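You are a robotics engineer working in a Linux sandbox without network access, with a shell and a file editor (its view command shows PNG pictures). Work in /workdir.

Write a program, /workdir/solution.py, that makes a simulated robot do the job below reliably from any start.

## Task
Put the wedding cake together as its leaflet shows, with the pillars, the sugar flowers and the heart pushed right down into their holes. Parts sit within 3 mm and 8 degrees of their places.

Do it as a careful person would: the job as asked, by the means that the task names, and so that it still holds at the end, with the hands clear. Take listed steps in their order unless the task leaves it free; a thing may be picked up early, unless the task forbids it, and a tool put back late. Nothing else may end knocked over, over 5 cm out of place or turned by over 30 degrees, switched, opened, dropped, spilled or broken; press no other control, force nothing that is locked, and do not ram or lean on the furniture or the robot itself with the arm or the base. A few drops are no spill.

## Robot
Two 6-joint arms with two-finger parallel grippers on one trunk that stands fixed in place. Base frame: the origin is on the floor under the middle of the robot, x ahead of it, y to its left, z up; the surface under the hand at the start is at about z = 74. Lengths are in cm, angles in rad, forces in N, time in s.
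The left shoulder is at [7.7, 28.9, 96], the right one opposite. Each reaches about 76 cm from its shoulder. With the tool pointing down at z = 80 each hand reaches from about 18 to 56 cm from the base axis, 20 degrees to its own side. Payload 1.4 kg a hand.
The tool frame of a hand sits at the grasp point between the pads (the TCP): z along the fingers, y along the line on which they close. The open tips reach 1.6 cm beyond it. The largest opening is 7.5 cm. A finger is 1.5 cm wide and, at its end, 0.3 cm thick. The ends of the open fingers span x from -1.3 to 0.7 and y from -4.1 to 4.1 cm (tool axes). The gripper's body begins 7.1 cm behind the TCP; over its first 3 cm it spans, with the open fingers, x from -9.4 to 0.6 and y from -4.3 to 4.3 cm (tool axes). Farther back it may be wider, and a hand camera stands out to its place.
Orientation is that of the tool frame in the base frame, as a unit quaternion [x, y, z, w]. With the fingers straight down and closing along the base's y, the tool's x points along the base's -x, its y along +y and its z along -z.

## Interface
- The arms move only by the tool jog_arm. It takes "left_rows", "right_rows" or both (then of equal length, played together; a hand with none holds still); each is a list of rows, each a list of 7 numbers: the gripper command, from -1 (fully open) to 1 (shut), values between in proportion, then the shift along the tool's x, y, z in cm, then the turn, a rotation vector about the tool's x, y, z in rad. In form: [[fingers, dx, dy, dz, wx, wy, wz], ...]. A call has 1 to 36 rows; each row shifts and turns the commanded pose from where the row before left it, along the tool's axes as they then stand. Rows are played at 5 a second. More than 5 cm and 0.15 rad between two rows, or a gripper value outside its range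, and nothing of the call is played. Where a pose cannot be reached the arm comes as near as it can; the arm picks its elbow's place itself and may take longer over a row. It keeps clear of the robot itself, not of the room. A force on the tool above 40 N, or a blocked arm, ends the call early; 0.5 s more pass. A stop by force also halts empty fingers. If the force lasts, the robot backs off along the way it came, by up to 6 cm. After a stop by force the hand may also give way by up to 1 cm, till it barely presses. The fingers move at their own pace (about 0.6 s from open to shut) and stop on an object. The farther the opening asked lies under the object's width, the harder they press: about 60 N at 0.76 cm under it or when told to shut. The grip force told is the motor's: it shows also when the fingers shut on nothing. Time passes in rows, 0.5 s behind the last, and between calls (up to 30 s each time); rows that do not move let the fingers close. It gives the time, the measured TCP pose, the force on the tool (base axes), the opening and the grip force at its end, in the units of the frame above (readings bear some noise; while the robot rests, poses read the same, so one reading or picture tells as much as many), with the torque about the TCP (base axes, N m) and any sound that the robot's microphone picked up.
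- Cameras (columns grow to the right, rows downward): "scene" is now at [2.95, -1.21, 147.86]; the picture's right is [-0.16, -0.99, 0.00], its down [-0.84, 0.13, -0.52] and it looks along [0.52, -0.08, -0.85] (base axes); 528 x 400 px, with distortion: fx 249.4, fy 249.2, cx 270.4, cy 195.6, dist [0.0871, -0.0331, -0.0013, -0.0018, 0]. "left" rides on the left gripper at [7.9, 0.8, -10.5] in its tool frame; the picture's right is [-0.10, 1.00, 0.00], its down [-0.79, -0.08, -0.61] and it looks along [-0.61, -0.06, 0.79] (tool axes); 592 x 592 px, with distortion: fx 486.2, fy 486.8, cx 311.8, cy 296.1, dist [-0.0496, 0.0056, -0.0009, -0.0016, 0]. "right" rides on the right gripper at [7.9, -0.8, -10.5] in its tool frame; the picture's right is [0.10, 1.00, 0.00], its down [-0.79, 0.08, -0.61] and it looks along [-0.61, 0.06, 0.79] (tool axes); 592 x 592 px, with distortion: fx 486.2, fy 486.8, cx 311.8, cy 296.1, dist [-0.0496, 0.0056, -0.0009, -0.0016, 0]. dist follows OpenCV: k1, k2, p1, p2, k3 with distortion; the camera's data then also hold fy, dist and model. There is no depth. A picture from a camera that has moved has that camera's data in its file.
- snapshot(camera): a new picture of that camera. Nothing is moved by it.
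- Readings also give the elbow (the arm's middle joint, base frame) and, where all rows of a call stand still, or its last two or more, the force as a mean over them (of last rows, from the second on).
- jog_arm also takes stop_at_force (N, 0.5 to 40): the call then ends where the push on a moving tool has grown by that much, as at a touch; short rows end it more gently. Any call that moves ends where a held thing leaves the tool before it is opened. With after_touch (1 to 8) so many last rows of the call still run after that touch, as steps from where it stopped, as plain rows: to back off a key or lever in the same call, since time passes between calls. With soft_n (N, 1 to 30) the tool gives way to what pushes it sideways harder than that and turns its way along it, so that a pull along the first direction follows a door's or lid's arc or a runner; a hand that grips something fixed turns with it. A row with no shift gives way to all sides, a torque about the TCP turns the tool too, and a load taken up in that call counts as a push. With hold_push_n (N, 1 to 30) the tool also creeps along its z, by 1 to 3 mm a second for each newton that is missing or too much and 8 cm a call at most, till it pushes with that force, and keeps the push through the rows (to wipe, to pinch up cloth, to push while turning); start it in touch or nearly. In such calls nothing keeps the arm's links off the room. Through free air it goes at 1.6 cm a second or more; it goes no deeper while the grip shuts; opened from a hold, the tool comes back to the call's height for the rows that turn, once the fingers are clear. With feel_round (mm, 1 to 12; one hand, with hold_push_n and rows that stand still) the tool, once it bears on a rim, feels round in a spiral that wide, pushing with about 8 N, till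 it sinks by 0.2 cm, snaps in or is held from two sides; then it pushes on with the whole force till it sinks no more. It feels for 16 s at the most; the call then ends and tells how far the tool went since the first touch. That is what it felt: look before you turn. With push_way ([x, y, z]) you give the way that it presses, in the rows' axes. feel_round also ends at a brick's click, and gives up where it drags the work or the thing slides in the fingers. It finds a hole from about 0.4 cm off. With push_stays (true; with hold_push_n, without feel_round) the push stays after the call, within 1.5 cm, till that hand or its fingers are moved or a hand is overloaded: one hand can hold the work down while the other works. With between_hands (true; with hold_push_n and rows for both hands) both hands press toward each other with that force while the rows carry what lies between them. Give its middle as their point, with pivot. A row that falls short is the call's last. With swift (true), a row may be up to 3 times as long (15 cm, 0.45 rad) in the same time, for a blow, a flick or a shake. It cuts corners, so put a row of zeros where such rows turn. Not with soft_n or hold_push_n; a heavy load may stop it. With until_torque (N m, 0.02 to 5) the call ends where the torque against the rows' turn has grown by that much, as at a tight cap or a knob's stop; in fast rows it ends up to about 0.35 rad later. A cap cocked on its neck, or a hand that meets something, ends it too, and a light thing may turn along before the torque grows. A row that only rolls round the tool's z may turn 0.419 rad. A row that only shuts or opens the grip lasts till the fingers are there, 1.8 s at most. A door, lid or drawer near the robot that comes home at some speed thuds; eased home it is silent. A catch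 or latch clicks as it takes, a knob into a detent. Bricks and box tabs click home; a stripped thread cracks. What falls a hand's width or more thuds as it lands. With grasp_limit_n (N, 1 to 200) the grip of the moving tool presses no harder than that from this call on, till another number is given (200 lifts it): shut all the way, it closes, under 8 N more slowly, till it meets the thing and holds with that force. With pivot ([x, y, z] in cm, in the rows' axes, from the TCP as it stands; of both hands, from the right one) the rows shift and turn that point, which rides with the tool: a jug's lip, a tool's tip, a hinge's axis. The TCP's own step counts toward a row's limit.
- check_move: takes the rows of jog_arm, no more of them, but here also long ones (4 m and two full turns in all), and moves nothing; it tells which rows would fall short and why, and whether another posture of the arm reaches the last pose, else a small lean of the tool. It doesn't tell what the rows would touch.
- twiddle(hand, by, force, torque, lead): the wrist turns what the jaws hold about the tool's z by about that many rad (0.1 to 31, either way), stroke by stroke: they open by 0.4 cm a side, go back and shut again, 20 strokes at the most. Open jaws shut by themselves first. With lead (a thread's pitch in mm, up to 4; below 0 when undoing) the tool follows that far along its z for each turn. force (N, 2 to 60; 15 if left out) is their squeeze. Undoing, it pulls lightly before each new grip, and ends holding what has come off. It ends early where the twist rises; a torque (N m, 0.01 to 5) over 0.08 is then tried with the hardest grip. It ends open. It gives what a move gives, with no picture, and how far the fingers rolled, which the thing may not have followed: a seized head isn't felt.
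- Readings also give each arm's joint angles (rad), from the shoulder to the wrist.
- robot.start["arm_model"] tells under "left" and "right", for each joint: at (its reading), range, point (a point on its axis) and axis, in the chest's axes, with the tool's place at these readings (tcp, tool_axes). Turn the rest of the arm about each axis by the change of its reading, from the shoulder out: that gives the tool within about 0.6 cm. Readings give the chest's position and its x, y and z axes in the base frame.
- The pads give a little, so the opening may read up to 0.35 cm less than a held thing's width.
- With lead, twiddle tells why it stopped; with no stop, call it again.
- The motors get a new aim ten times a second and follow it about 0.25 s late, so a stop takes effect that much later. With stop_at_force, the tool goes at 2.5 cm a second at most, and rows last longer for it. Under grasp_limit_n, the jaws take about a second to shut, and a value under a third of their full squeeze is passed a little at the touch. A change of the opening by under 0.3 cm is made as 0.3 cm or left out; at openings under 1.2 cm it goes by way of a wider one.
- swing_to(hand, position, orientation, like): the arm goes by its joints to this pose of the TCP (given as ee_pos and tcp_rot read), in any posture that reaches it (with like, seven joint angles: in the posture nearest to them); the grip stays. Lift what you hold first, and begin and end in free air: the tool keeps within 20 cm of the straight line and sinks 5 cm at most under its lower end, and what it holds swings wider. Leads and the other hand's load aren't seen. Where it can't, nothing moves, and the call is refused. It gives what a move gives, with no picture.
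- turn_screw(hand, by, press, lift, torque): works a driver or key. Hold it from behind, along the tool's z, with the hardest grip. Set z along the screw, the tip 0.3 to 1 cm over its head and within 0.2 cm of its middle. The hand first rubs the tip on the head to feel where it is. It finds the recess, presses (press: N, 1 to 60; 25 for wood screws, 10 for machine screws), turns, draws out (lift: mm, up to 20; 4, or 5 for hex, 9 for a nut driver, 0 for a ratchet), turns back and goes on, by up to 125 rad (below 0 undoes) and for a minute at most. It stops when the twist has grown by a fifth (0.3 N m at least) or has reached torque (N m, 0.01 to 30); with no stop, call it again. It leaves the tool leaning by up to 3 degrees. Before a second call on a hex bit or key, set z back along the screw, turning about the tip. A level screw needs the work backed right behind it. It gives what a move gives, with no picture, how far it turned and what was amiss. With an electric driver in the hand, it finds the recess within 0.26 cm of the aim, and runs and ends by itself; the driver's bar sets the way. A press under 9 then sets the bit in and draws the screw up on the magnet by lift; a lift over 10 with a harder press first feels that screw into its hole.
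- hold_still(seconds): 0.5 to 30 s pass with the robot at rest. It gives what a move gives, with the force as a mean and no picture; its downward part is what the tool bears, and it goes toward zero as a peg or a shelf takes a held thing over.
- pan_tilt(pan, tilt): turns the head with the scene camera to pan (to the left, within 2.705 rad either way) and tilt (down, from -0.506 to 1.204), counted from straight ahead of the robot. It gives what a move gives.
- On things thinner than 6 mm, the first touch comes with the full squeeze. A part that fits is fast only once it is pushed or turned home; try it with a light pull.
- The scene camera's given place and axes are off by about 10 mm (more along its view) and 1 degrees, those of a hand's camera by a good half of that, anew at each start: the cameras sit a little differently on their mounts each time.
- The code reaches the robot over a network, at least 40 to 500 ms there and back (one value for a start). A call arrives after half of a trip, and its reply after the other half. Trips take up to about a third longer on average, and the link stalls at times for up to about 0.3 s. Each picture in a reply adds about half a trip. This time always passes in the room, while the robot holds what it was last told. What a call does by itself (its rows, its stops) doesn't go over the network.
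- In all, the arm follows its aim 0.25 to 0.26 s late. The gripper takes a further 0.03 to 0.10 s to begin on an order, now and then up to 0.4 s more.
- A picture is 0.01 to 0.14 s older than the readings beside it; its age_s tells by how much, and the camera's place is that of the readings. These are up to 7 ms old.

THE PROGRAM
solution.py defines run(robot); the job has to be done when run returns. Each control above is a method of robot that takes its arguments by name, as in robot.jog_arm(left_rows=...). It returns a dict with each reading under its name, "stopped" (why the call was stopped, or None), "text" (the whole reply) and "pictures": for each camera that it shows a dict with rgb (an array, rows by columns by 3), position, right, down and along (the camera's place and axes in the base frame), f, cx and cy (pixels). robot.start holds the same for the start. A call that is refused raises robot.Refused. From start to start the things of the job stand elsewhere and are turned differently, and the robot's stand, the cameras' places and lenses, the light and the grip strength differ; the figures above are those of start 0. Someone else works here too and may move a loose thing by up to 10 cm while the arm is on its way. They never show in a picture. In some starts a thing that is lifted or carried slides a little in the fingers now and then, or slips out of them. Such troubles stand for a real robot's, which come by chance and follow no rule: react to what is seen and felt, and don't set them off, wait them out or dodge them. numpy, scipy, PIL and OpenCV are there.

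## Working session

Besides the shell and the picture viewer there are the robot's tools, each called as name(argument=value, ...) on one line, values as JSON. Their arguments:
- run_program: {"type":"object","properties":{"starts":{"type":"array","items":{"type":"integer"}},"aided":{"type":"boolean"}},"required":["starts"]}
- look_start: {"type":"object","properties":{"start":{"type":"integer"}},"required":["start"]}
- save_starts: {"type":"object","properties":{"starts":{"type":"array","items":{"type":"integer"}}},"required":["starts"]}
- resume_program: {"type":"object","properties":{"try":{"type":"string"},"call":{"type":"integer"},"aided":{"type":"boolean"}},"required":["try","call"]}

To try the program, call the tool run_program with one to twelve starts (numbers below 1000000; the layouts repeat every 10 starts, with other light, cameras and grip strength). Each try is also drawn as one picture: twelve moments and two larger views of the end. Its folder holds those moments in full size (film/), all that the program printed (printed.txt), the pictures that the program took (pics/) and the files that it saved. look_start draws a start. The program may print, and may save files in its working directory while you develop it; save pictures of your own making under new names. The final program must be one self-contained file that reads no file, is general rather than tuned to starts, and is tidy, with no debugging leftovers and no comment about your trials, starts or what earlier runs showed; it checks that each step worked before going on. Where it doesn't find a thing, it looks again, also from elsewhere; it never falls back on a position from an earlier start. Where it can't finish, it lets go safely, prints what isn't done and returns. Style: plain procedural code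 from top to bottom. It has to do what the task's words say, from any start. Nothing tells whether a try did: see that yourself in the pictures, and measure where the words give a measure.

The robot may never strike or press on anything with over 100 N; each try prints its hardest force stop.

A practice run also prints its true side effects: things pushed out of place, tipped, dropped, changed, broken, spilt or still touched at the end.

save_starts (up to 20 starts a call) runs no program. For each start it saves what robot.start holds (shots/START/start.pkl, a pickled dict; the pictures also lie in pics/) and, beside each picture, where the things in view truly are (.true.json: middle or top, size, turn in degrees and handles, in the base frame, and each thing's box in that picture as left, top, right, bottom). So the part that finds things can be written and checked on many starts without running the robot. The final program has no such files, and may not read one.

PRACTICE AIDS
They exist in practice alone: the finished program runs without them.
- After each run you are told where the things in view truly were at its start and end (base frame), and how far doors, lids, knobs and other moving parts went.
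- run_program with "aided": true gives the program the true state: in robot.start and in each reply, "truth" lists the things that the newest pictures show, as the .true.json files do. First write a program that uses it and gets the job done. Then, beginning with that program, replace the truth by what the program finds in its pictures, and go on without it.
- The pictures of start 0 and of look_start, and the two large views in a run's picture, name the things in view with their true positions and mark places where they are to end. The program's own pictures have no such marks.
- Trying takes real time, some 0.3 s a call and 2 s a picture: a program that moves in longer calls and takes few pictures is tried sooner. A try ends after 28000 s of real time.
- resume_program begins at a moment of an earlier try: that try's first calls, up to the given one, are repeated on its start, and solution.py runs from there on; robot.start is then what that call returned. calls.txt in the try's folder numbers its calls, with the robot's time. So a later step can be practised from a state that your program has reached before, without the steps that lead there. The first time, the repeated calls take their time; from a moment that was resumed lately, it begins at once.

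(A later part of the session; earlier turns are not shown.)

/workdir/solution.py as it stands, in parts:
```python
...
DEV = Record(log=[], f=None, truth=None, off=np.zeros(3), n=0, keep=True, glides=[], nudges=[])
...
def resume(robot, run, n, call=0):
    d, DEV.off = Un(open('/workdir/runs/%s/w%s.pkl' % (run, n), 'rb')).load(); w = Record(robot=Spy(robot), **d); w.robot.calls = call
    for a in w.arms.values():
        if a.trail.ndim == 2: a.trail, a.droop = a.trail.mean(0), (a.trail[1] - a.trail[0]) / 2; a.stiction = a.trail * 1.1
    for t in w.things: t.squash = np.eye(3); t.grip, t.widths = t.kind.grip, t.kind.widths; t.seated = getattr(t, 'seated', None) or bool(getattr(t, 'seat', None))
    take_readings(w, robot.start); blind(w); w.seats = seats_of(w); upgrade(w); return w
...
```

```bash
cd /workdir; cat dev/c4_plan.py dev/c15_parts.py
```

```text
# ---------------------------------------------------------------- keeping clear

# A finger as rows of balls: z, radius and the x of each ball.
FINGER = ((1.3, 0.3, (-0.85, -0.3, 0.3)), (0.5, 0.35, (-1.3, -0.5, 0.3)), (-0.5, 0.45, (-1.9, -0.85, 0.25)),
          (-1.8, 0.6, (-2.8, -1.35, 0.15)), (-3.3, 0.8, (-3.95, -1.95, 0.0)), (-5.0, 0.95, (-5.8, -2.9, 0.0)),
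          (-5.7, 1.0, (-7.3,)), (-6.3, 1.1, (-8.6, -4.4, -2.0, 0.0)))
PALM = [(x, y, -8.7, 1.9) for x in (-7.8, -5.3, -2.8, -0.3) for y in (-4.3, -1.5, 1.5, 4.3)]
MOTOR = [(-4.4, 0, -12, 3.4), (-4.4, 0, -15.5, 3.6), (-4.4, 0, -19, 3.6)]
BRACKET = [(x, 0, -12, 1.3) for x in (0.5, 3.0, 5.5)]
BODY = [(-6, 0, 0, 20, 46, 2.5, 91.5), (6, 30, 0, 0, 0, 6.5, 102), (6, -30, 0, 0, 0, 6.5, 102)]


def hand_balls(arm, gap):
    """Balls (x, y, z, radius) that cover a hand, in its tool frame."""
    fingers = [(x, side * (gap / 2 + r), z, r) for z, r, xs in FINGER for x in xs for side in (-1, 1)]
    return np.array(fingers + PALM + MOTOR + BRACKET + [(8.6, 0.8 * arm.side, -11.4, 2.2)])


def arm_balls(arm, q, gap):
    """Middles (..., n, 3) and radii of the balls that cover the whole arm at joint angles q."""
    pos, rot = true_pose(arm, q)
    hand = hand_balls(arm, gap)
    joints = chain(arm, q + arm.zero)[2]
    links = [joints[..., i, :] * (1 - s) + joints[..., i + 1, :] * s
             for i, shares in ((3, (0.5, 1.0)), (2, (0.2, 0.4, 0.6, 0.8, 1.0)), (1, (0.3, 0.55, 0.8, 1.0)))
             for s in shares]
    middles = np.concatenate([pos[..., None, :] + hand[:, :3] @ np.swapaxes(rot, -1, -2), np.stack(links, -2)], -2)
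    return middles, np.concatenate([hand[:, 3], np.full(len(links), 4.8)])


def distance_to(solids, points, flat=0.0):
    """From points (or level discs of radius `flat`) to the nearest solid.

    A solid stands on the table: x, y, yaw, half length, half width, rounding and top.
    """
    nearest = points[..., 2] - TABLE_Z
    for x, y, yaw, length, width, rounding, top in solids:
        dx, dy, c, s = points[..., 0] - x, points[..., 1] - y, np.cos(yaw), np.sin(yaw)
        along, across = np.abs(c * dx + s * dy) - length, np.abs(c * dy - s * dx) - width
        beside = np.hypot(np.maximum(along, 0), np.maximum(across, 0)) - rounding - flat \
            + np.minimum(np.maximum(along, across), 0)
        above = points[..., 2] - top
        nearest = np.minimum(nearest, np.where((beside > 0) & (above > 0), np.hypot(beside, above), np.maximum(beside, above)))
    return nearest


def between_arms(first, second):
    """The gap between sets of balls: the first (..., n, 3), the second (m, 3)."""
    (a, a_radii), (b, b_radii) = first, second
    squares = (a * a).sum(-1)[..., None] + (b * b).sum(-1) - 2 * a @ b.T
    return (np.sqrt(np.maximum(squares, 0)) - a_radii[:, None] - b_radii).min((-1, -2))


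def solids_of(world, things, gripped=None):
    """The fixtures and these things as solids, but for the piece that is to be gripped at this point."""
    solids = BODY + [solid for fixture in world.fixtures.values() for solid in fixture]
    for thing in things:
        upright, lying = abs(thing.axis[2]), norm(thing.axis[:2])
        for low, high, radius in thing.kind.shape:
            middle, half = thing.foot + thing.axis * (low + high) / 2, (high - low) / 2
            if gripped is None or norm(gripped - middle) > half or norm(np.cross(gripped - middle, thing.axis)) > 0.41:
                solids.append((*middle[:2], np.arctan2(thing.axis[1], thing.axis[0]), half * lying, radius * (1 - upright),
                               radius * upright, middle[2] + half * upright + radius * lying))
    return solids


def clearance(world, arm, q, gap=None, gripped=None):
    """The room around the arm and its load at joint angles q (..., 6); -9 out of reach.

    With a `gap` the room is that for working with the fingers so far apart: the load and the other arm
    don't count, and the room round the hand's body counts less.
    """
    room = np.full(q.shape[:-1], -9.0)
    good = (joint_room(q) > 0.04) & (np.nan_to_num(q[..., 2]) > 0.2)
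    if good.any():
        other = other_arm(world, arm)
        solids = solids_of(world, world.things + ([held(other)] if other.load else []), gripped)
        middles, radii = arm_balls(arm, q[good], gap or max(arm.gap, 3.75 * (1 - arm.grip)))
        free = distance_to(solids, middles[:, :-4]) - radii[:-4]
        free = np.where(gap and radii[:-4] > 1.2, np.minimum(free - 0.3, 0.4 * free), free).min(-1)
        if arm.load and not gap:
            pos, rot = true_pose(arm, q[good])
            for low, high, radius in arm.load.kind.shape:
                ball = min(radius, (high - low) / 2)
                heights = np.linspace(low + ball, high - ball, int((high - low) / 1.6) + 1)[:, None]
                points = pos[:, None] + (arm.load.foot + heights * arm.load.frame[:, 2]) @ np.swapaxes(rot, -1, -2)
                free = np.minimum(free, distance_to(solids, points, radius - ball).min(-1) - ball)
        if not gap:
            free = np.minimum(free, between_arms((middles, radii), arm_balls(other, other.q, other.gap)) - 3.0)
        room[good] = free
    return room


def other_arm(world, arm):
    return world.arms[HANDS[arm.name == "left"]]


def find_route(world, arm, goal, margin=3.0):
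    """Joint angles that lead to the goal with room to spare, a heavy load upright; None if there are none."""
    ends = np.array([arm.q, goal])
    (pos, rot), end_room = chain(arm, ends)[:2], clearance(world, arm, ends)
    stops = ends[:, None] + np.zeros((2, 400, 6))
    spread = np.linspace(0, 1, 400)[:, None]
    for end in (0, 1):
        shift = world.random.uniform([-22, -14, 0], [6, 14, 22], (400, 3)) * spread ** 0.7
        shift += (pos[1 - end] - pos[end]) * world.random.uniform(0, 0.4, (400, 1)) * spread
        tip = turn(1, world.random.uniform(-0.9, 0.2, 400) * spread[:, 0] * (arm.weight == 0))
        stops[end] = nominal_joints(arm, pos[end] + shift, rot[end] @ tip)
    corners = np.stack([arm.q + 0 * stops[0], *stops, goal + 0 * stops[0]], 1)
    corners[0, 1:3] = ends
    corners = corners[(joint_room(corners[:, 1:3]).min(1) > 0) | (np.arange(400) == 0)]
    if arm.weight:
        ways = straight_way(arm, corners[:, :-1], corners[:, 1:], 12).reshape(len(corners), -1, 6)
    else:
        ways = np.linspace(corners[:, :-1], corners[:, 1:], 12, axis=2).reshape(len(corners), -1, 6)
    ways = ways[joint_room(ways[:, 1:]).min(1) > 0.0]
    best, route = -0.9 * margin, None
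    for way in ways[np.argsort(effort(arm, ways).sum(1))]:
        way = np.vstack([arm.q, spaced(arm, arm.q, way[1:], 0.45)]) if effort(arm, way).max() > 0.45 else way
        points = chain(arm, way)[0]
        wanted = np.minimum(margin, (np.maximum(end_room, -1) - 0.3 + 0.3 * norm(points[:, None] - pos)).min(1))
        room = clearance(world, arm, way[2:])
        spare = np.where(room < np.minimum(wanted[2:], 0.8), -9, room - wanted[2:]).min()
        if spare > best:
            best, route = spare, way
        if spare > -0.3:
            break
    return route


def back_off(world, arm):
    """Leave a tight place, the fingers as they are, on the straight way that gains room soonest."""
    wanted, arm.grip = arm.grip, max(arm.grip, 1 - arm.gap / 3.75)
    ways = unit(world.random.normal(size=(200, 3)) + UP - arm.rot[:, 2])
    q = joints_for(arm, arm.pos + ways[:, None] * np.arange(1.0, 7)[:, None], arm.rot)
    way = q[np.minimum(clearance(world, arm, q), [0.6, 1, 2, 3, 3, 3]).sum(1).argmax()]
    say('  back off', arm.name, float(clearance(world, arm, arm.q)), clearance(world, arm, way))  #D
    if joint_room(way).min() > 0:
        glide(world, arm, way, 0.3)
    arm.grip = wanted


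def travel(world, arm, goal):
    """Go to the joint angles around whatever is in the way. Tells whether the arm got there."""
    if not joint_room(goal) > 0:
        return False
    cramped = clearance(world, arm, arm.q) < 0.8
    route = None if cramped and not arm.load else find_route(world, arm, goal)
    if route is None and cramped:
        back_off(world, arm)
        route = find_route(world, arm, goal)
    return route is not None and glide(world, arm, route, 0.5 if arm.weight else 0.9)


def park(world, arm):
    goal = np.array([0.75 * arm.side, -0.3, 1.6, 1.4, 0, 0])
    return norm(arm.q - goal) < 0.1 or travel(world, arm, goal)


def travel_to_best(world, arm, postures, scores):
    """Go to the best of the postures to which there is a way. Gives its number, or None."""
    scores = np.array(scores, float)
    for _ in range(4):
        if not len(scores) or scores.max() < -8:
            break
        best = scores.argmax()
        if travel(world, arm, postures[best]):
            return best
        scores[norm(postures - postures[best]) < 0.25] = -9
    return None


def viewpoints(world, arm, target, near, far, rows=(-0.35, -0.2), count=9000):
    """Postures that put the target in the picture, clear of the fingers, with their lines of sight and distances."""
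    random = world.random.uniform
    facing = np.arctan2(*(target - arm.base)[1::-1])
    rots = leaning(facing + random(-2.4, 2.4, count), random(-0.5, 1.6, count), random(-1.8, 1.8, count))
    rays = apply(rots @ arm.cam_rot, unit(random([-0.1, rows[0], 1], [0.1, rows[1], 1], (count, 3))))
    distances = random(near, far, count)
    q = joints_for(arm, target - rays * distances[:, None] - rots @ arm.cam_pos, rots)
    good = np.flatnonzero((joint_room(q) > 0.08) & (rays[:, 2] < 0))[:1500]
    good = good[clearance(world, arm, q[good]) > 1.8]
    return q[good], rays[good], distances[good]


def open_view(world, arm, target, rays, without=None):
    """How widely the lines of sight to the target pass everything else, the other arm too."""
    back = np.array([1.0, 1.6, 2.3, 3, 4, 5, 6, 7, 8.5, 10, 12, 14, 17, 20])
    points = target - rays[:, None] * back[:, None]
    other = other_arm(world, arm)
    middles, radii = arm_balls(other, other.q, other.gap)
    solids = solids_of(world, [thing for thing in world.things if thing is not without])
    return np.minimum(distance_to(solids, points), (norm(points[:, :, None] - middles) - radii).min(-1)).min(-1)


# ---------------------------------------------------------------- the parts

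GREEN, BLUE, WHITE, WOOD, LEAF, YELLOW, PINK, RED, DARK = 2 ** np.arange(9)
PINCH = np.array([-0.15, 0.0, 1.0])  # the point between the pads at which parts are held


def ring(radius, degrees):
    return radius * np.column_stack([np.cos(np.radians(degrees)), np.sin(np.radians(degrees)), np.zeros(len(degrees))])


def turned(*profile):
    """Points on a body of revolution, from its (height, radius) pairs."""
    return np.vstack([ring(radius, np.arange(0, 360, 22.5)) + height * UP for height, radius in profile])


STEM = ((0, 0.15), (0.12, 0.25), (1.4, 0.25))
BUD_HOLES = ring(4.5, [60, 300, 180]) + 6.7 * UP


def flower(name, count, colour, radius, height, grip):
    head = turned(*[(2.3 + (height - 2.3) * h, radius * r) for h, r in
                    ((0, 0.4), (0.18, 0.78), (0.42, 1), (0.68, 0.95), (0.88, 0.68), (1, 0.3))])
    return Record(name=name, count=count, shape=((0, 2.4, 0.25), (2.4, height, radius)), grip=grip,
                  widths=(1.3 * radius, 2 * radius), squeeze=40, lean=0.5, headings=HEADINGS, turns=36,
                  fallen=((-UP, 0.02),), weight=0, depth=2.4, edge=STEM, ribbon=None, holes=None, middle=(2.3 + height) / 2,
                  spot=(colour | LEAF, radius, (75.2, 76.2, 77.4, 78.2)),
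                  looks=((colour, head), (WHITE, turned((0, 0.25), (2.0, 0.25))),
                         (LEAF, turned((2.15, 0.3), (2.45, 0.55 * radius)))))


# shape: cylinders (from, to, radius) above the foot. grip: the height at which it is gripped.
# fallen: an axis that it may have when it has fallen over, and how unlikely that is.
# widths: the least and most that it measures there. lean, headings: how the hand best leans on it, from which sides.
# turns: in how many turns about its axis it looks the same. depth: how far it goes into or over its place.
# edge: the profile (height, radius) of its lower end. ribbon: the same of a tier's ribbon's upper edge.
# holes: the places and the width of the holes in its top.
# spot: the colour, radius and levels at which its `middle` is searched. looks: convex pieces and their colours.
LARGE_ROSE = flower("large rose", 1, RED, 2.05, 5.4, 3.9)
ROSE = flower("rose", 6, PINK, 1.35, 4.4, 3.55)
BUD = flower("rosebud", 3, YELLOW, 1.15, 4.1, 3.45)
HEART_EDGE = ((0.3, 2.4), (1.75, 3.85), (2.05, 4.55), (1.75, 5.3), (1.0, 5.55))
HEART = Record(name="heart", count=1, shape=((0, 2.6, 0.3), (2.6, 5.6, 2.1)), grip=4.6,
               widths=(0.7, 4.1), squeeze=30, lean=0.55, headings=HEADINGS[::9], turns=2,
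               fallen=((AHEAD, 0.2),), weight=0, depth=1.6, edge=STEM, ribbon=None, holes=None,
               middle=4.2, spot=(YELLOW, 1.2, (74.8, 79.8)),
               looks=((YELLOW, np.array([(x, side * y, z) for y, z in HEART_EDGE for x in (-0.35, 0.35) for side in (-1, 1)])),
                      (YELLOW, turned((1.6, 0.55), (2.5, 0.55)))))
PILLAR = Record(name="pillar", count=3, shape=((0, 12.5, 0.8),), grip=9.0,
                widths=(1.3, 1.6), squeeze=40, lean=0.3, headings=HEADINGS, turns=36,
                fallen=((AHEAD, 0.1),), weight=0, depth=7.0, edge=((0, 0.52), (0.6, 0.8), (3.5, 0.8)), ribbon=None,
                holes=([12.5 * UP], 1.05), middle=8.0, spot=(WHITE, 0.8, (74.8, 82.5)), looks=((WHITE, turned((3.0, 0.8), (12.5, 0.8))),))
COLLAR = Record(name="collar", count=3, shape=((0, 1.6, 1.35),), grip=1.1,
                widths=(2.2, 2.7), squeeze=40, lean=0.4, headings=HEADINGS, turns=36,
                fallen=(), weight=0, depth=5.5, edge=((0, 1.35), (1.6, 1.35)), ribbon=None, holes=None,
                middle=0.8, spot=(YELLOW, 1.45, (75.0,)),
                looks=((YELLOW, turned((0, 1.35), (1.6, 1.35))), (~YELLOW, turned((0.9, 0.55)))))
MIDDLE_TIER = Record(name="middle tier", count=1,
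                     shape=((0, 1.0, 5.0), (1.0, 1.4, 6.9), (1.4, 6.7, 6.1), (6.7, 9.5, 0.6)), grip=7.9,
                     widths=(0.9, 1.2), squeeze=7.9, lean=0.6, headings=HEADINGS[3::6], turns=3,
                     fallen=(), weight=4.0, depth=1.0, edge=((1.0, 6.9), (1.4, 6.9)), ribbon=(2.95, 6.0),
                     holes=(BUD_HOLES, 0.6), middle=4.0, spot=(WHITE | PINK, 6.8, (78.0,)),
                     looks=((WHITE | PINK, turned((1.0, 6.9), (1.4, 6.9), (6.3, 6.1), (6.7, 5.7))),))
TOP_TIER = Record(name="top tier", count=1, shape=((0, 5.2, 2.85),), grip=3.9,
                  widths=(4.3, 5.5), squeeze=4, lean=0.5, headings=HEADINGS, turns=36,
                  fallen=(), weight=0.75, depth=2.8, edge=((0, 2.9), (0.3, 2.95)), ribbon=(1.5, 2.75),
                  holes=([5.2 * UP], 0.6), middle=2.6, spot=(WHITE | PINK, 3.0, (76.6,)),
                  looks=((WHITE | PINK, turned((0.1, 2.95), (4.9, 2.75), (5.2, 2.45))),))
FLOWERS = (LARGE_ROSE, ROSE, BUD)
TIERS = (MIDDLE_TIER, TOP_TIER)  # these are soft, and narrower along the closing line while they are gripped
KINDS = (*TIERS, PILLAR, HEART, COLLAR, *FLOWERS)


def make_thing(kind, foot, axis=UP, yaw=0.0):
    return Record(kind=kind, foot=np.array(foot, float), axis=unit(axis), yaw=yaw, grip=kind.grip, widths=kind.widths,
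                  squash=np.eye(3), seated=False, quality=0.0)


def middle_of(thing):
    return thing.foot + thing.kind.middle * thing.axis


def tipped_to(axis):
    """The least rotation that takes the vertical to this axis."""
    hinge = np.array([-axis[1], axis[0], 0.0])
    return rotation((unit(hinge) if norm(hinge) > 1e-6 else np.array([1.0, 0, 0])) * np.arctan2(norm(hinge), axis[2]))


def frame_of(thing):
    return tipped_to(thing.axis) @ turn(2, thing.yaw)


def held(arm):
    """The arm's load, which is known in the tool frame, as a thing in the base frame."""
    frame = arm.rot @ arm.load.frame
    spoke = frame[:, 0] @ tipped_to(frame[:, 2])
    thing = make_thing(arm.load.kind, arm.pos + arm.rot @ arm.load.foot, frame[:, 2], np.arctan2(spoke[1], spoke[0]))
    if thing.kind in TIERS:
        thing.squash -= np.clip(1 - (arm.gap + 0.03) / thing.kind.widths[1], 0, 0.25) * np.outer(arm.rot[:, 1], arm.rot[:, 1])
    return thing
```

```bash
cd /workdir; cat > fin <<'E'
#!/usr/bin/env python3
import glob, re, py_compile
files = ['dev/c1_kin.py', 'dev/c15_parts.py'] + sorted(glob.glob('/workdir/dev/c[2-9]*_*.py'), key=lambda f: f.replace('_', '!'))
text = ''.join(open(f if f.startswith('/') else '/workdir/' + f).read() for f in files)
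text = ''.join(l for l in text.splitlines(True) if not l.rstrip().endswith('#D'))
open('/workdir/solution.py', 'w').write(text)
py_compile.compile('/workdir/solution.py', doraise=True)
print(len(text.splitlines()), 'lines;', re.findall(r'\b(?:say|keep|DEV|dev_\w+)\b[(.]', text))
E
chmod +x fin; ./fin; python3 -m pyflakes solution.py 2>&1 | head; cat dev/c2_move.py
```

```text
2183 lines; []
python3.13: No module named pyflakes


# ---------------------------------------------------------------- moving and looking

def take_readings(world, reply):
    world.reply = reply
    for arm in world.arms.values():
        q = nominal_joints(arm, np.array(reply[arm.name + "_ee_pos"]),
                           Rotation.from_quat(reply[arm.name + "_tcp_rot"]).as_matrix(), np.inf)
        if arm.q is not None:
            arm.heading = np.where(np.abs(q - arm.q) > 0.004, np.sign(q - arm.q), arm.heading)
        arm.q = q
        arm.pos, arm.rot = true_pose(arm, q, arm.heading)
        arm.gap, arm.squeeze = reply[arm.name + "_finger_gap"], reply[arm.name + "_grip_force"]
        arm.force = np.array(reply[arm.name + "_force"])


def rows_through(arm, aims, grip):
    """Rows for jog_arm that lead the commanded pose through these joint angles."""
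    pos, rot = chain(arm, np.vstack([arm.aim, aims]))[:2]
    back = rot[:-1].transpose(0, 2, 1)
    steps = np.hstack([apply(back, np.diff(pos, axis=0)), rotvec(back @ rot[1:])])
    return [[float(grip), *map(float, step)] for step in steps]


def effort(arm, way):
    """The length of each step of a way through joint angles, in rows at full speed."""
    pos, rot = chain(arm, way)[:2]
    turns = np.arccos(np.clip(((rot[..., :-1, :, :] * rot[..., 1:, :, :]).sum((-1, -2)) - 1) / 2, -1, 1))
    return np.maximum(norm(np.diff(pos, axis=-2)) / 4.8, turns / 0.145)


def spaced(arm, start, aims, longest=1.0):
    """The way from `start` through the joint angles, cut into steps of at most so many rows.

    Poses for which the arm is too short are left out.
    """
    out = []
    for aim in (aim for aim in aims if np.isfinite(aim).all()):
        count = int(8 * effort(arm, np.linspace(start, aim, 9)).max() / longest) + 1
        out.extend(np.linspace(start, aim, count + 1)[1:])
        start = aim
    return np.reshape(out, (-1, 6))


def take_over(world, arm):
    """Make the arm's present pose its commanded one, which is unknown at first and after a stop, and drifts over time."""
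    arm.aim = arm.q
    pos, rot = chain(arm, arm.q)[:2]
    try:
        take_readings(world, world.robot.swing_to(hand=arm.name, position=pos.tolist(),
                                                  orientation=Rotation.from_matrix(rot).as_quat().tolist()))
    except world.robot.Refused as e:  #D
        say('!! swing refused', str(e)[:150])  #D
    except world.robot.Refused:
        pass


def sagging(arm, q):
    """How far the load's weight is expected to pull each joint away from its command."""
    pos, _, points, axes = chain(arm, np.array(q))
    return weight_torque(points, axes, pos, arm.weight) / STIFFNESS


def learn_give(arm, goal):
    """Take in how far the loaded arm hangs from the joint angles that it was to reach."""
    sag = sagging(arm, goal)
    arm.give = np.clip(arm.give + 0.5 * (arm.q - goal) * sag / (sag ** 2 + 0.02 ** 2), 0.9, 2)


def play(world, arm, aims, **options):
    """Command the joint angles, one in each row. Tells whether all of them were played."""
    aims = aims - arm.droop - arm.give * sagging(arm, aims)
    aims = spaced(arm, arm.aim, np.clip(aims, JOINT_LOW + 0.005, JOINT_HIGH - 0.005))
    for first in range(0, len(aims), 36):
        part = aims[first:first + 36]
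        try:
            take_readings(world, world.robot.jog_arm(**{arm.name + "_rows": rows_through(arm, part, arm.grip)}, **options))
            stopped = world.reply["stopped"] or "out of reach" in world.reply["text"]
        except world.robot.Refused as e:  #D
            say('!! jog refused', str(e)[:150]); stopped = True  #D
        except world.robot.Refused:
            stopped = True
        if stopped:
            take_over(world, arm)
            return False
        arm.aim = part[-1]
    return True


def strain(arm, q):
    """Each joint's friction at joint angles q, as a share of its usual one: the shoulder's grows with its load."""
    return np.where(np.arange(6) == 1, (np.abs(gravity_torque(arm, q)) + 2) / 10, 1)


def glide(world, arm, aims, speed=0.85, touching=False):
    """Ease through the joint angles, leading each joint by its friction, which is learned in free air."""
    way = np.vstack([arm.q, spaced(arm, arm.q, aims, 0.25)])
    gone = np.concatenate([[0], np.cumsum(effort(arm, way) + 1e-6)])
    count = np.ceil(gone[-1] / speed + 2.2)
    row = np.arange(count)
    pace = np.minimum(1, np.minimum((row + 0.6) / 2.2, (count - row - 0.4) / 3))
    q = np.column_stack([np.interp(np.cumsum(pace) / pace.sum() * gone[-1], gone, joint) for joint in way.T])
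    turning = np.clip(np.diff(np.vstack([arm.q, q]), axis=0) / pace[:, None] / 0.003, -1, 1)
    led = q + turning * arm.trail * strain(arm, q)
    if not play(world, arm, np.vstack([led, led[-1], led[-1], q[-1]])):
        return False
    DEV.glides.append((arm.name, speed, count, q[-1], q[-1] - way[0], turning[-1], q[-1] - arm.q, arm.trail, bool(arm.load), arm.droop))  #D
    if not touching:
        learn_give(arm, q[-1])
        last_way = np.trunc(turning[-3:].mean(0))
        short = np.clip(q[-1] - arm.q, -0.01, 0.01) * last_way
        arm.trail = np.clip(arm.trail + 0.12 * short, 0.3 * FRICTION, 2.2 * FRICTION)
        arm.droop = np.clip(arm.droop - 0.1 * short * last_way, -1.2 * FRICTION, 1.2 * FRICTION)
    return True


def straight_way(arm, start, goal, count):
    """Joint angles (..., count, 6) on which the tool goes straight from one posture to another."""
    (p, r), (p_goal, r_goal) = chain(arm, start)[:2], chain(arm, goal)[:2]
    share = np.linspace(0, 1, count)[:, None]
    turns = rotvec(np.nan_to_num(np.swapaxes(r, -1, -2) @ r_goal).reshape(-1, 3, 3)).reshape(p.shape)
    steps = rotation((turns[..., None, :] * share).reshape(-1, 3)).reshape(p.shape[:-1] + (count, 3, 3))
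    return nominal_joints(arm, p[..., None, :] + (p_goal - p)[..., None, :] * share, r[..., None, :, :] @ steps)


def slide(world, arm, pos, rot, speed=0.5, touching=False):
    """Go straight to a pose, or as far toward it as the arm reaches."""
    goal = joints_for(arm, pos, rot)
    if joint_room(goal) < 0:
        share = np.linspace(0, 1, 12)[:, None]
        way = joints_for(arm, arm.pos + share * (pos - arm.pos), rot)
        goal = np.vstack([arm.q, way[joint_room(way) > 0]])[-1]
    way = straight_way(arm, arm.q, goal, 7)[1:]
    return glide(world, arm, np.vstack([way[joint_room(way) > 0], goal]), speed, touching)


def levers(arm, point):
    """How far a point of the tool goes for a turn of each joint, (3, 6)."""
    pos, rot, points, axes = chain(arm, arm.q + arm.zero)
    return np.cross(axes, pos + rot @ point - points).T


def nudge(world, arm, point, target, within=0.06, height_within=0.2, tries=6):
    """Bring a point of the tool right to a target by short pulses that overcome the joints' stiction."""
    worst = norm(target - arm.pos - arm.rot @ point) + 0.35
    for attempt in range(tries + 1):
        miss = target - arm.pos - arm.rot @ point
        if attempt == tries or norm(miss) > worst or norm(miss[:2]) < within and abs(miss[2]) < height_within:
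            return miss
        lever, start, wanted = levers(arm, point), arm.q, np.zeros(6)
        if abs(miss[2]) > height_within:
            wanted[[1, 3, 4]] = np.linalg.solve(lever[:, [1, 3, 4]], miss)
        else:
            wanted[[3, 4]] = np.linalg.solve(lever[:2, [3, 4]], miss[:2])
        wanted = np.clip(wanted, -0.06, 0.06) * (np.abs(wanted) * norm(lever.T) > within / 2)
        far, way = np.abs(wanted) > 0.012, np.sign(wanted)
        lead = way * arm.stiction * strain(arm, start)
        play(world, arm, [start + lead + wanted * np.where(far, 1.2, 2.2), start + wanted + 0.8 * far * lead, start + wanted])
        DEV.nudges.append((arm.name, start, wanted, arm.q - start, arm.stiction, arm.trail, arm.droop, arm.weight, DEV.n))  #D
        learn_give(arm, start + wanted)
        short = np.clip(way * (wanted - (arm.q - start)), -0.004, 0.004)
        arm.stiction = np.clip(arm.stiction + 0.7 * short, 0.5 * FRICTION, 2.2 * FRICTION)


def set_opening(world, arm, gap, **options):
    arm.grip = float(np.clip(1 - gap / 3.75, -1, 1))
    take_readings(world, world.robot.jog_arm(**{arm.name + "_rows": [[arm.grip, 0, 0, 0, 0, 0, 0]]}, **options))


def wait(world, seconds):
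    take_readings(world, world.robot.hold_still(seconds=seconds))


def look(world, arm=None):
    """A new picture from this arm's camera, or from the head's, with the camera's corrected pose."""
    name = arm.name if arm else "scene"
    shot = world.robot.snapshot(camera=name)["pictures"][name]
    view = Record(arm=arm, rgb=np.asarray(shot["rgb"]), colours=None, dist=np.array(shot.get("dist", np.zeros(5)), float),
                  matrix=np.array([[shot["f"], 0, shot["cx"]], [0, shot.get("fy", shot["f"]), shot["cy"]], [0, 0, 1]]),
                  pos=np.array(shot["position"], float), rot=np.column_stack([shot["right"], shot["down"], shot["along"]]))
    if arm:
        rot = view.rot @ arm.mount_rot.T
        view.q = nominal_joints(arm, view.pos - rot @ arm.mount_pos, rot, np.inf)
        view.heading, view.gap = arm.heading, arm.gap
        place_view(view)
    return view


def place_view(view):
    view.tool_pos, view.tool_rot = true_pose(view.arm, view.q, view.heading)
    view.pos = view.tool_pos + view.tool_rot @ view.arm.cam_pos
    view.rot = view.tool_rot @ view.arm.cam_rot


def project(view, points):
    """Pixels of base-frame points (..., 3)."""
    local = (np.asarray(points, float) - view.pos) @ view.rot
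    depth = np.maximum(local[..., 2], 0.5)
    x, y = np.clip(local[..., 0] / depth, -1.6, 1.6), np.clip(local[..., 1] / depth, -1.6, 1.6)
    k1, k2, p1, p2, k3 = view.dist
    r2 = x * x + y * y
    gain = 1 + r2 * (k1 + r2 * (k2 + r2 * k3))
    u = x * gain + 2 * p1 * x * y + p2 * (r2 + 2 * x * x)
    v = y * gain + p1 * (r2 + 2 * y * y) + 2 * p2 * x * y
    return np.stack([view.matrix[0, 0] * u + view.matrix[0, 2], view.matrix[1, 1] * v + view.matrix[1, 2]], -1)


def straighten(view, pixels):
    """Pixels as points (x, y, 1) in the camera's frame."""
    flat = cv2.undistortPoints(np.asarray(pixels, float).reshape(-1, 1, 2), view.matrix, view.dist)
    return np.hstack([flat[:, 0], np.ones((len(flat), 1))])


def on_level(view, pixels, z):
    """Where the rays through these pixels meet the level plane at height z."""
    rays = straighten(view, pixels) @ view.rot.T
    return view.pos + rays * (z - view.pos[2]) / np.minimum(rays[:, 2:], -1e-3)
```

```bash
cd /workdir; cat dev/c7_aim.py | sed -n 95,217p; cat dev/o
```

```text
        return 0.0
    holes, rays = map(np.array, zip(*seen))

    def misses(x):
        spokes = holes * [1, 1, 0] @ turn(2, x[3]).T
        places = tool @ x[:3] + aside + holes * UP + np.cross([*x[5:], 0], spokes) \
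            + spokes @ (squash + x[4] * np.outer(tool[:, 1], tool[:, 1]))
        off = np.cross(rays, places - local.pos) / 0.04
        return np.append(off / (1 + norm(off)[:, None] ** 2 / 9) ** 0.25, x / [0.3, 0.06, 0.3, 0.1, 0.04, 0.03, 0.03])

    return least_squares(misses, np.zeros(7)).x[3]


def swag_turn(tier, view):
    """The same, more finely, from the twelve swags that are piped on its side; None if they don't show clearly."""
    frame = frame_of(tier)
    facing = np.degrees(np.arctan2(*((view.pos - tier.foot) @ frame)[1::-1]))
    degrees, turns = facing + np.arange(-48, 48.1, 1.0), np.radians(np.arange(-15, 15, 0.5))
    heights = 5.7 - 1.3 * np.abs(np.sin(6 * (np.radians(degrees) - turns[:, None])))
    points = tier.foot + (ring(6.05, degrees) + heights[..., None] * UP) @ frame.T @ tier.squash
    grey = np.float32(np.log(cv2.GaussianBlur(view.rgb.mean(2), (0, 0), 0.8) + 10))
    ridges = np.abs(grey - cv2.medianBlur(grey, 5))
    scores = sum(np.minimum(sample(view, points + rise * tier.axis, ridges), 0.05).mean(1) for rise in (-0.08, 0, 0.08))
    wave = np.maximum(scores - scores.mean(), 0) ** 2 @ np.exp(12j * turns)
    DEV.swag = (np.degrees(np.angle(wave) / 12), float(scores.max() / np.median(scores)))  #D
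    return np.angle(wave) / 12 if scores.max() > 1.6 * np.median(scores) else None


def outline_of(view, thing, foot, axis):
    """Pixels along the outline of the thing's lower end, but for its top, and the outline's direction at each."""
    circles = np.vstack([ring(radius, np.arange(0, 360, 6)) + height * UP for height, radius in thing.kind.edge])
    pixels = project(view, foot + circles @ tipped_to(axis).T)
    starts = cv2.convexHull(np.float32(pixels), returnPoints=False)[:, 0]
    ends = np.roll(starts, -1)
    sides = pixels[ends] - pixels[starts]
    lengths = norm(sides) * (np.minimum(starts, ends) < len(pixels) - 60) * np.where(np.maximum(starts, ends) < 60, 1.7, 1)
    marks = np.linspace(0, lengths.sum(), 92)[1:-1]
    which = np.searchsorted(np.cumsum(lengths), marks)
    share = (np.cumsum(lengths)[which] - marks) / lengths[which]
    return pixels[ends[which]] - share[:, None] * sides[which], np.arctan2(*sides[which].T[::-1])


def shifted_means(pictures, pixels, slack):
    """The mean of the pictures, each at its pixel, for each shift of all the pixels. The pictures have a margin."""
    size = 2 * slack + 1
    corners = np.rint(pixels + slack + 1).clip(0, len(pictures[0]) - size).astype(int)
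    return sum(picture[row:row + size, column:column + size] for picture, (column, row) in zip(pictures, corners)) / len(pixels)


def trace(view, thing, reach):
    """Find the thing's outline near where it is expected: its shift across the line of sight, its axis, and how clear it is.

    With a wide reach, a stem may also have swung about the place where it is gripped.
    """
    kind, ray = thing.kind, unit(thing.foot - view.pos)
    pivot, swing = (thing.grip, 0.6) if reach > 0.9 and kind.edge is STEM else (0.0, 0.2)
    tilts, slack = np.arange(-swing, swing + 0.01, 0.025), int(reach * view.matrix[0, 0] / norm(thing.foot - view.pos)) + 2
    down, right = np.gradient(cv2.GaussianBlur(np.log(view.rgb + np.float32(10)), (0, 0), 0.8), axis=(0, 1))
    edges = [np.pad(np.sqrt(norm(down * np.cos(angle) - right * np.sin(angle)).clip(0, 0.12)), 2 * slack + 1, constant_values=0.08)
             for angle in np.arange(8) * np.pi / 8]
    foreign, own = (np.pad(np.float32(colours(view) & colour > 0), 2 * slack + 1) for colour in (GREEN | LEAF | DARK, kind.spot[0]))

    def strength(pixels, angles):
        return shifted_means([edges[int(round(angle * 8 / np.pi)) % 8] for angle in angles], pixels, slack)

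    axes = rotation(np.outer(tilts, ray)) @ thing.axis
    feet, scores = thing.foot + pivot * (thing.axis - axes), []
    for foot, axis in zip(feet, axes):
        pixels, angles = outline_of(view, thing, foot, axis)
        core = project(view, foot + np.outer(np.linspace(0.3, kind.edge[-1][0], 12), axis))
        across = (core[-1] - core[0]) @ [[0, 1], [-1, 0]]
        first, second = (strength(pixels[half], angles[half]) for half in np.split(np.argsort(pixels @ across), 2))
        score = (first + second) / 2 - 0.1 * np.abs(first - second)
        score -= 0.1 * shifted_means([foreign] * 30, 0.6 * pixels[::3] + 0.4 * core[6], slack)
        if kind is not COLLAR:
            score -= 0.3 * strength(core, [np.arctan2(*across[::-1])] * 12)
        if pivot and kind in FLOWERS:
            head = project(view, foot + turned((2.5, 0.4), (2.9, 0.7)) @ tipped_to(axis).T)
            score += 0.1 * np.minimum(shifted_means([own] * len(head), head, slack), 0.55)
        scores.append(score)
    steps = np.stack(np.meshgrid(*[np.arange(-slack, slack + 1)] * 2), -1)
    scores = np.array(scores) - 0.035 * (norm(steps) / slack) ** 2 - 0.015 * (tilts[:, None, None] / swing) ** 2
    places = project(view, feet)[:, None, None] + steps
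    best = np.unravel_index(scores.argmax(), scores.shape)
    weights = np.maximum(scores - scores[best] + 0.012, 0) * (norm(places - places[best]) < 4)
    seen = unit(straighten(view, (weights[..., None] * places).sum((0, 1, 2)) / weights.sum())[0] @ view.rot.T)
    return view.pos + seen * norm(thing.foot - view.pos) - thing.foot, unit(weights.sum((1, 2)) @ axes), scores[best] - np.median(scores)


def pink_ends(view, points, way, reach):
    """How far along this way from each point the picture turns from pink to something else, and how clearly."""
    steps = np.arange(-reach - 0.5, reach + 0.3, 0.025)
    signs = np.select([colours(view) & (PINK | RED) > 0, colours(view) > 0], [1, -1], 0)
    seen = sample(view, points[:, None] + steps[:, None] * way, signs)
    drops = np.array([np.correlate(line, np.append(np.full(20, 0.025), np.full(12, -0.5 / 12))) for line in seen])
    offsets = steps[20:len(drops[0]) + 20] - 0.012
    return offsets[(drops - 0.1 * (offsets / reach) ** 2).argmax(1)], drops.max(1)


def trace_ribbon(view, tier, reach):
    """Find a tier by its ribbon: its shift across the line of sight, its axis, and how clear it is."""
    (height, radius), axis = tier.kind.ribbon, tier.axis
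    middle = tier.foot + height * axis
    ray = unit(middle - view.pos)
    side = unit(np.cross(axis, ray))
    for _ in range(3):
        frame = tier.squash @ tipped_to(axis)
        eye = np.linalg.solve(frame, view.pos - middle)
        angles = np.arctan2(eye[1], eye[0]) + np.arccos(min(radius / norm(eye[:2]), 0.9)) * np.linspace(-1, 1, 41)
        arc = ring(radius, np.degrees(angles)) @ frame.T
        rises, clear = pink_ends(view, middle + arc[3:-3], axis, reach)
        design = np.column_stack([np.ones(35), -arc[3:-3]])
        fit = least_squares(lambda x: np.append((design @ x - rises) * (clear > 0.7), 1.5 * x[1:]),
                            np.zeros(4), loss="soft_l1", f_scale=0.04).x
        middle, axis = middle + fit[0] * axis, unit(axis + fit[1:])
        ends = [pink_ends(view, middle + end - np.outer(np.linspace(0.25, 0.65, 5), axis), np.sign(end @ side) * side, reach)
                for end in arc[[0, -1]]]
        widening = [np.median(offsets) for offsets, _ in ends]
        middle = middle + side * np.sign(arc[0] @ side) * (widening[0] - widening[1]) / 2
    shift = middle - height * axis - tier.foot
    clarity = min(np.median(clear), *(np.median(drops) for _, drops in ends)) * (abs(sum(widening)) < 0.7)
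    DEV.wide = sum(widening)  #D
    return shift - ray * (shift @ ray), axis, clarity - 0.55
#!/bin/bash
cd /workdir; rm -f v/a.png; python3 -c "exec(open('/workdir/dev/off.py').read().replace('os.path.dirname(os.path.abspath(__file__))','\"/workdir/dev\"'));import sys;exec(sys.stdin.read())"
```

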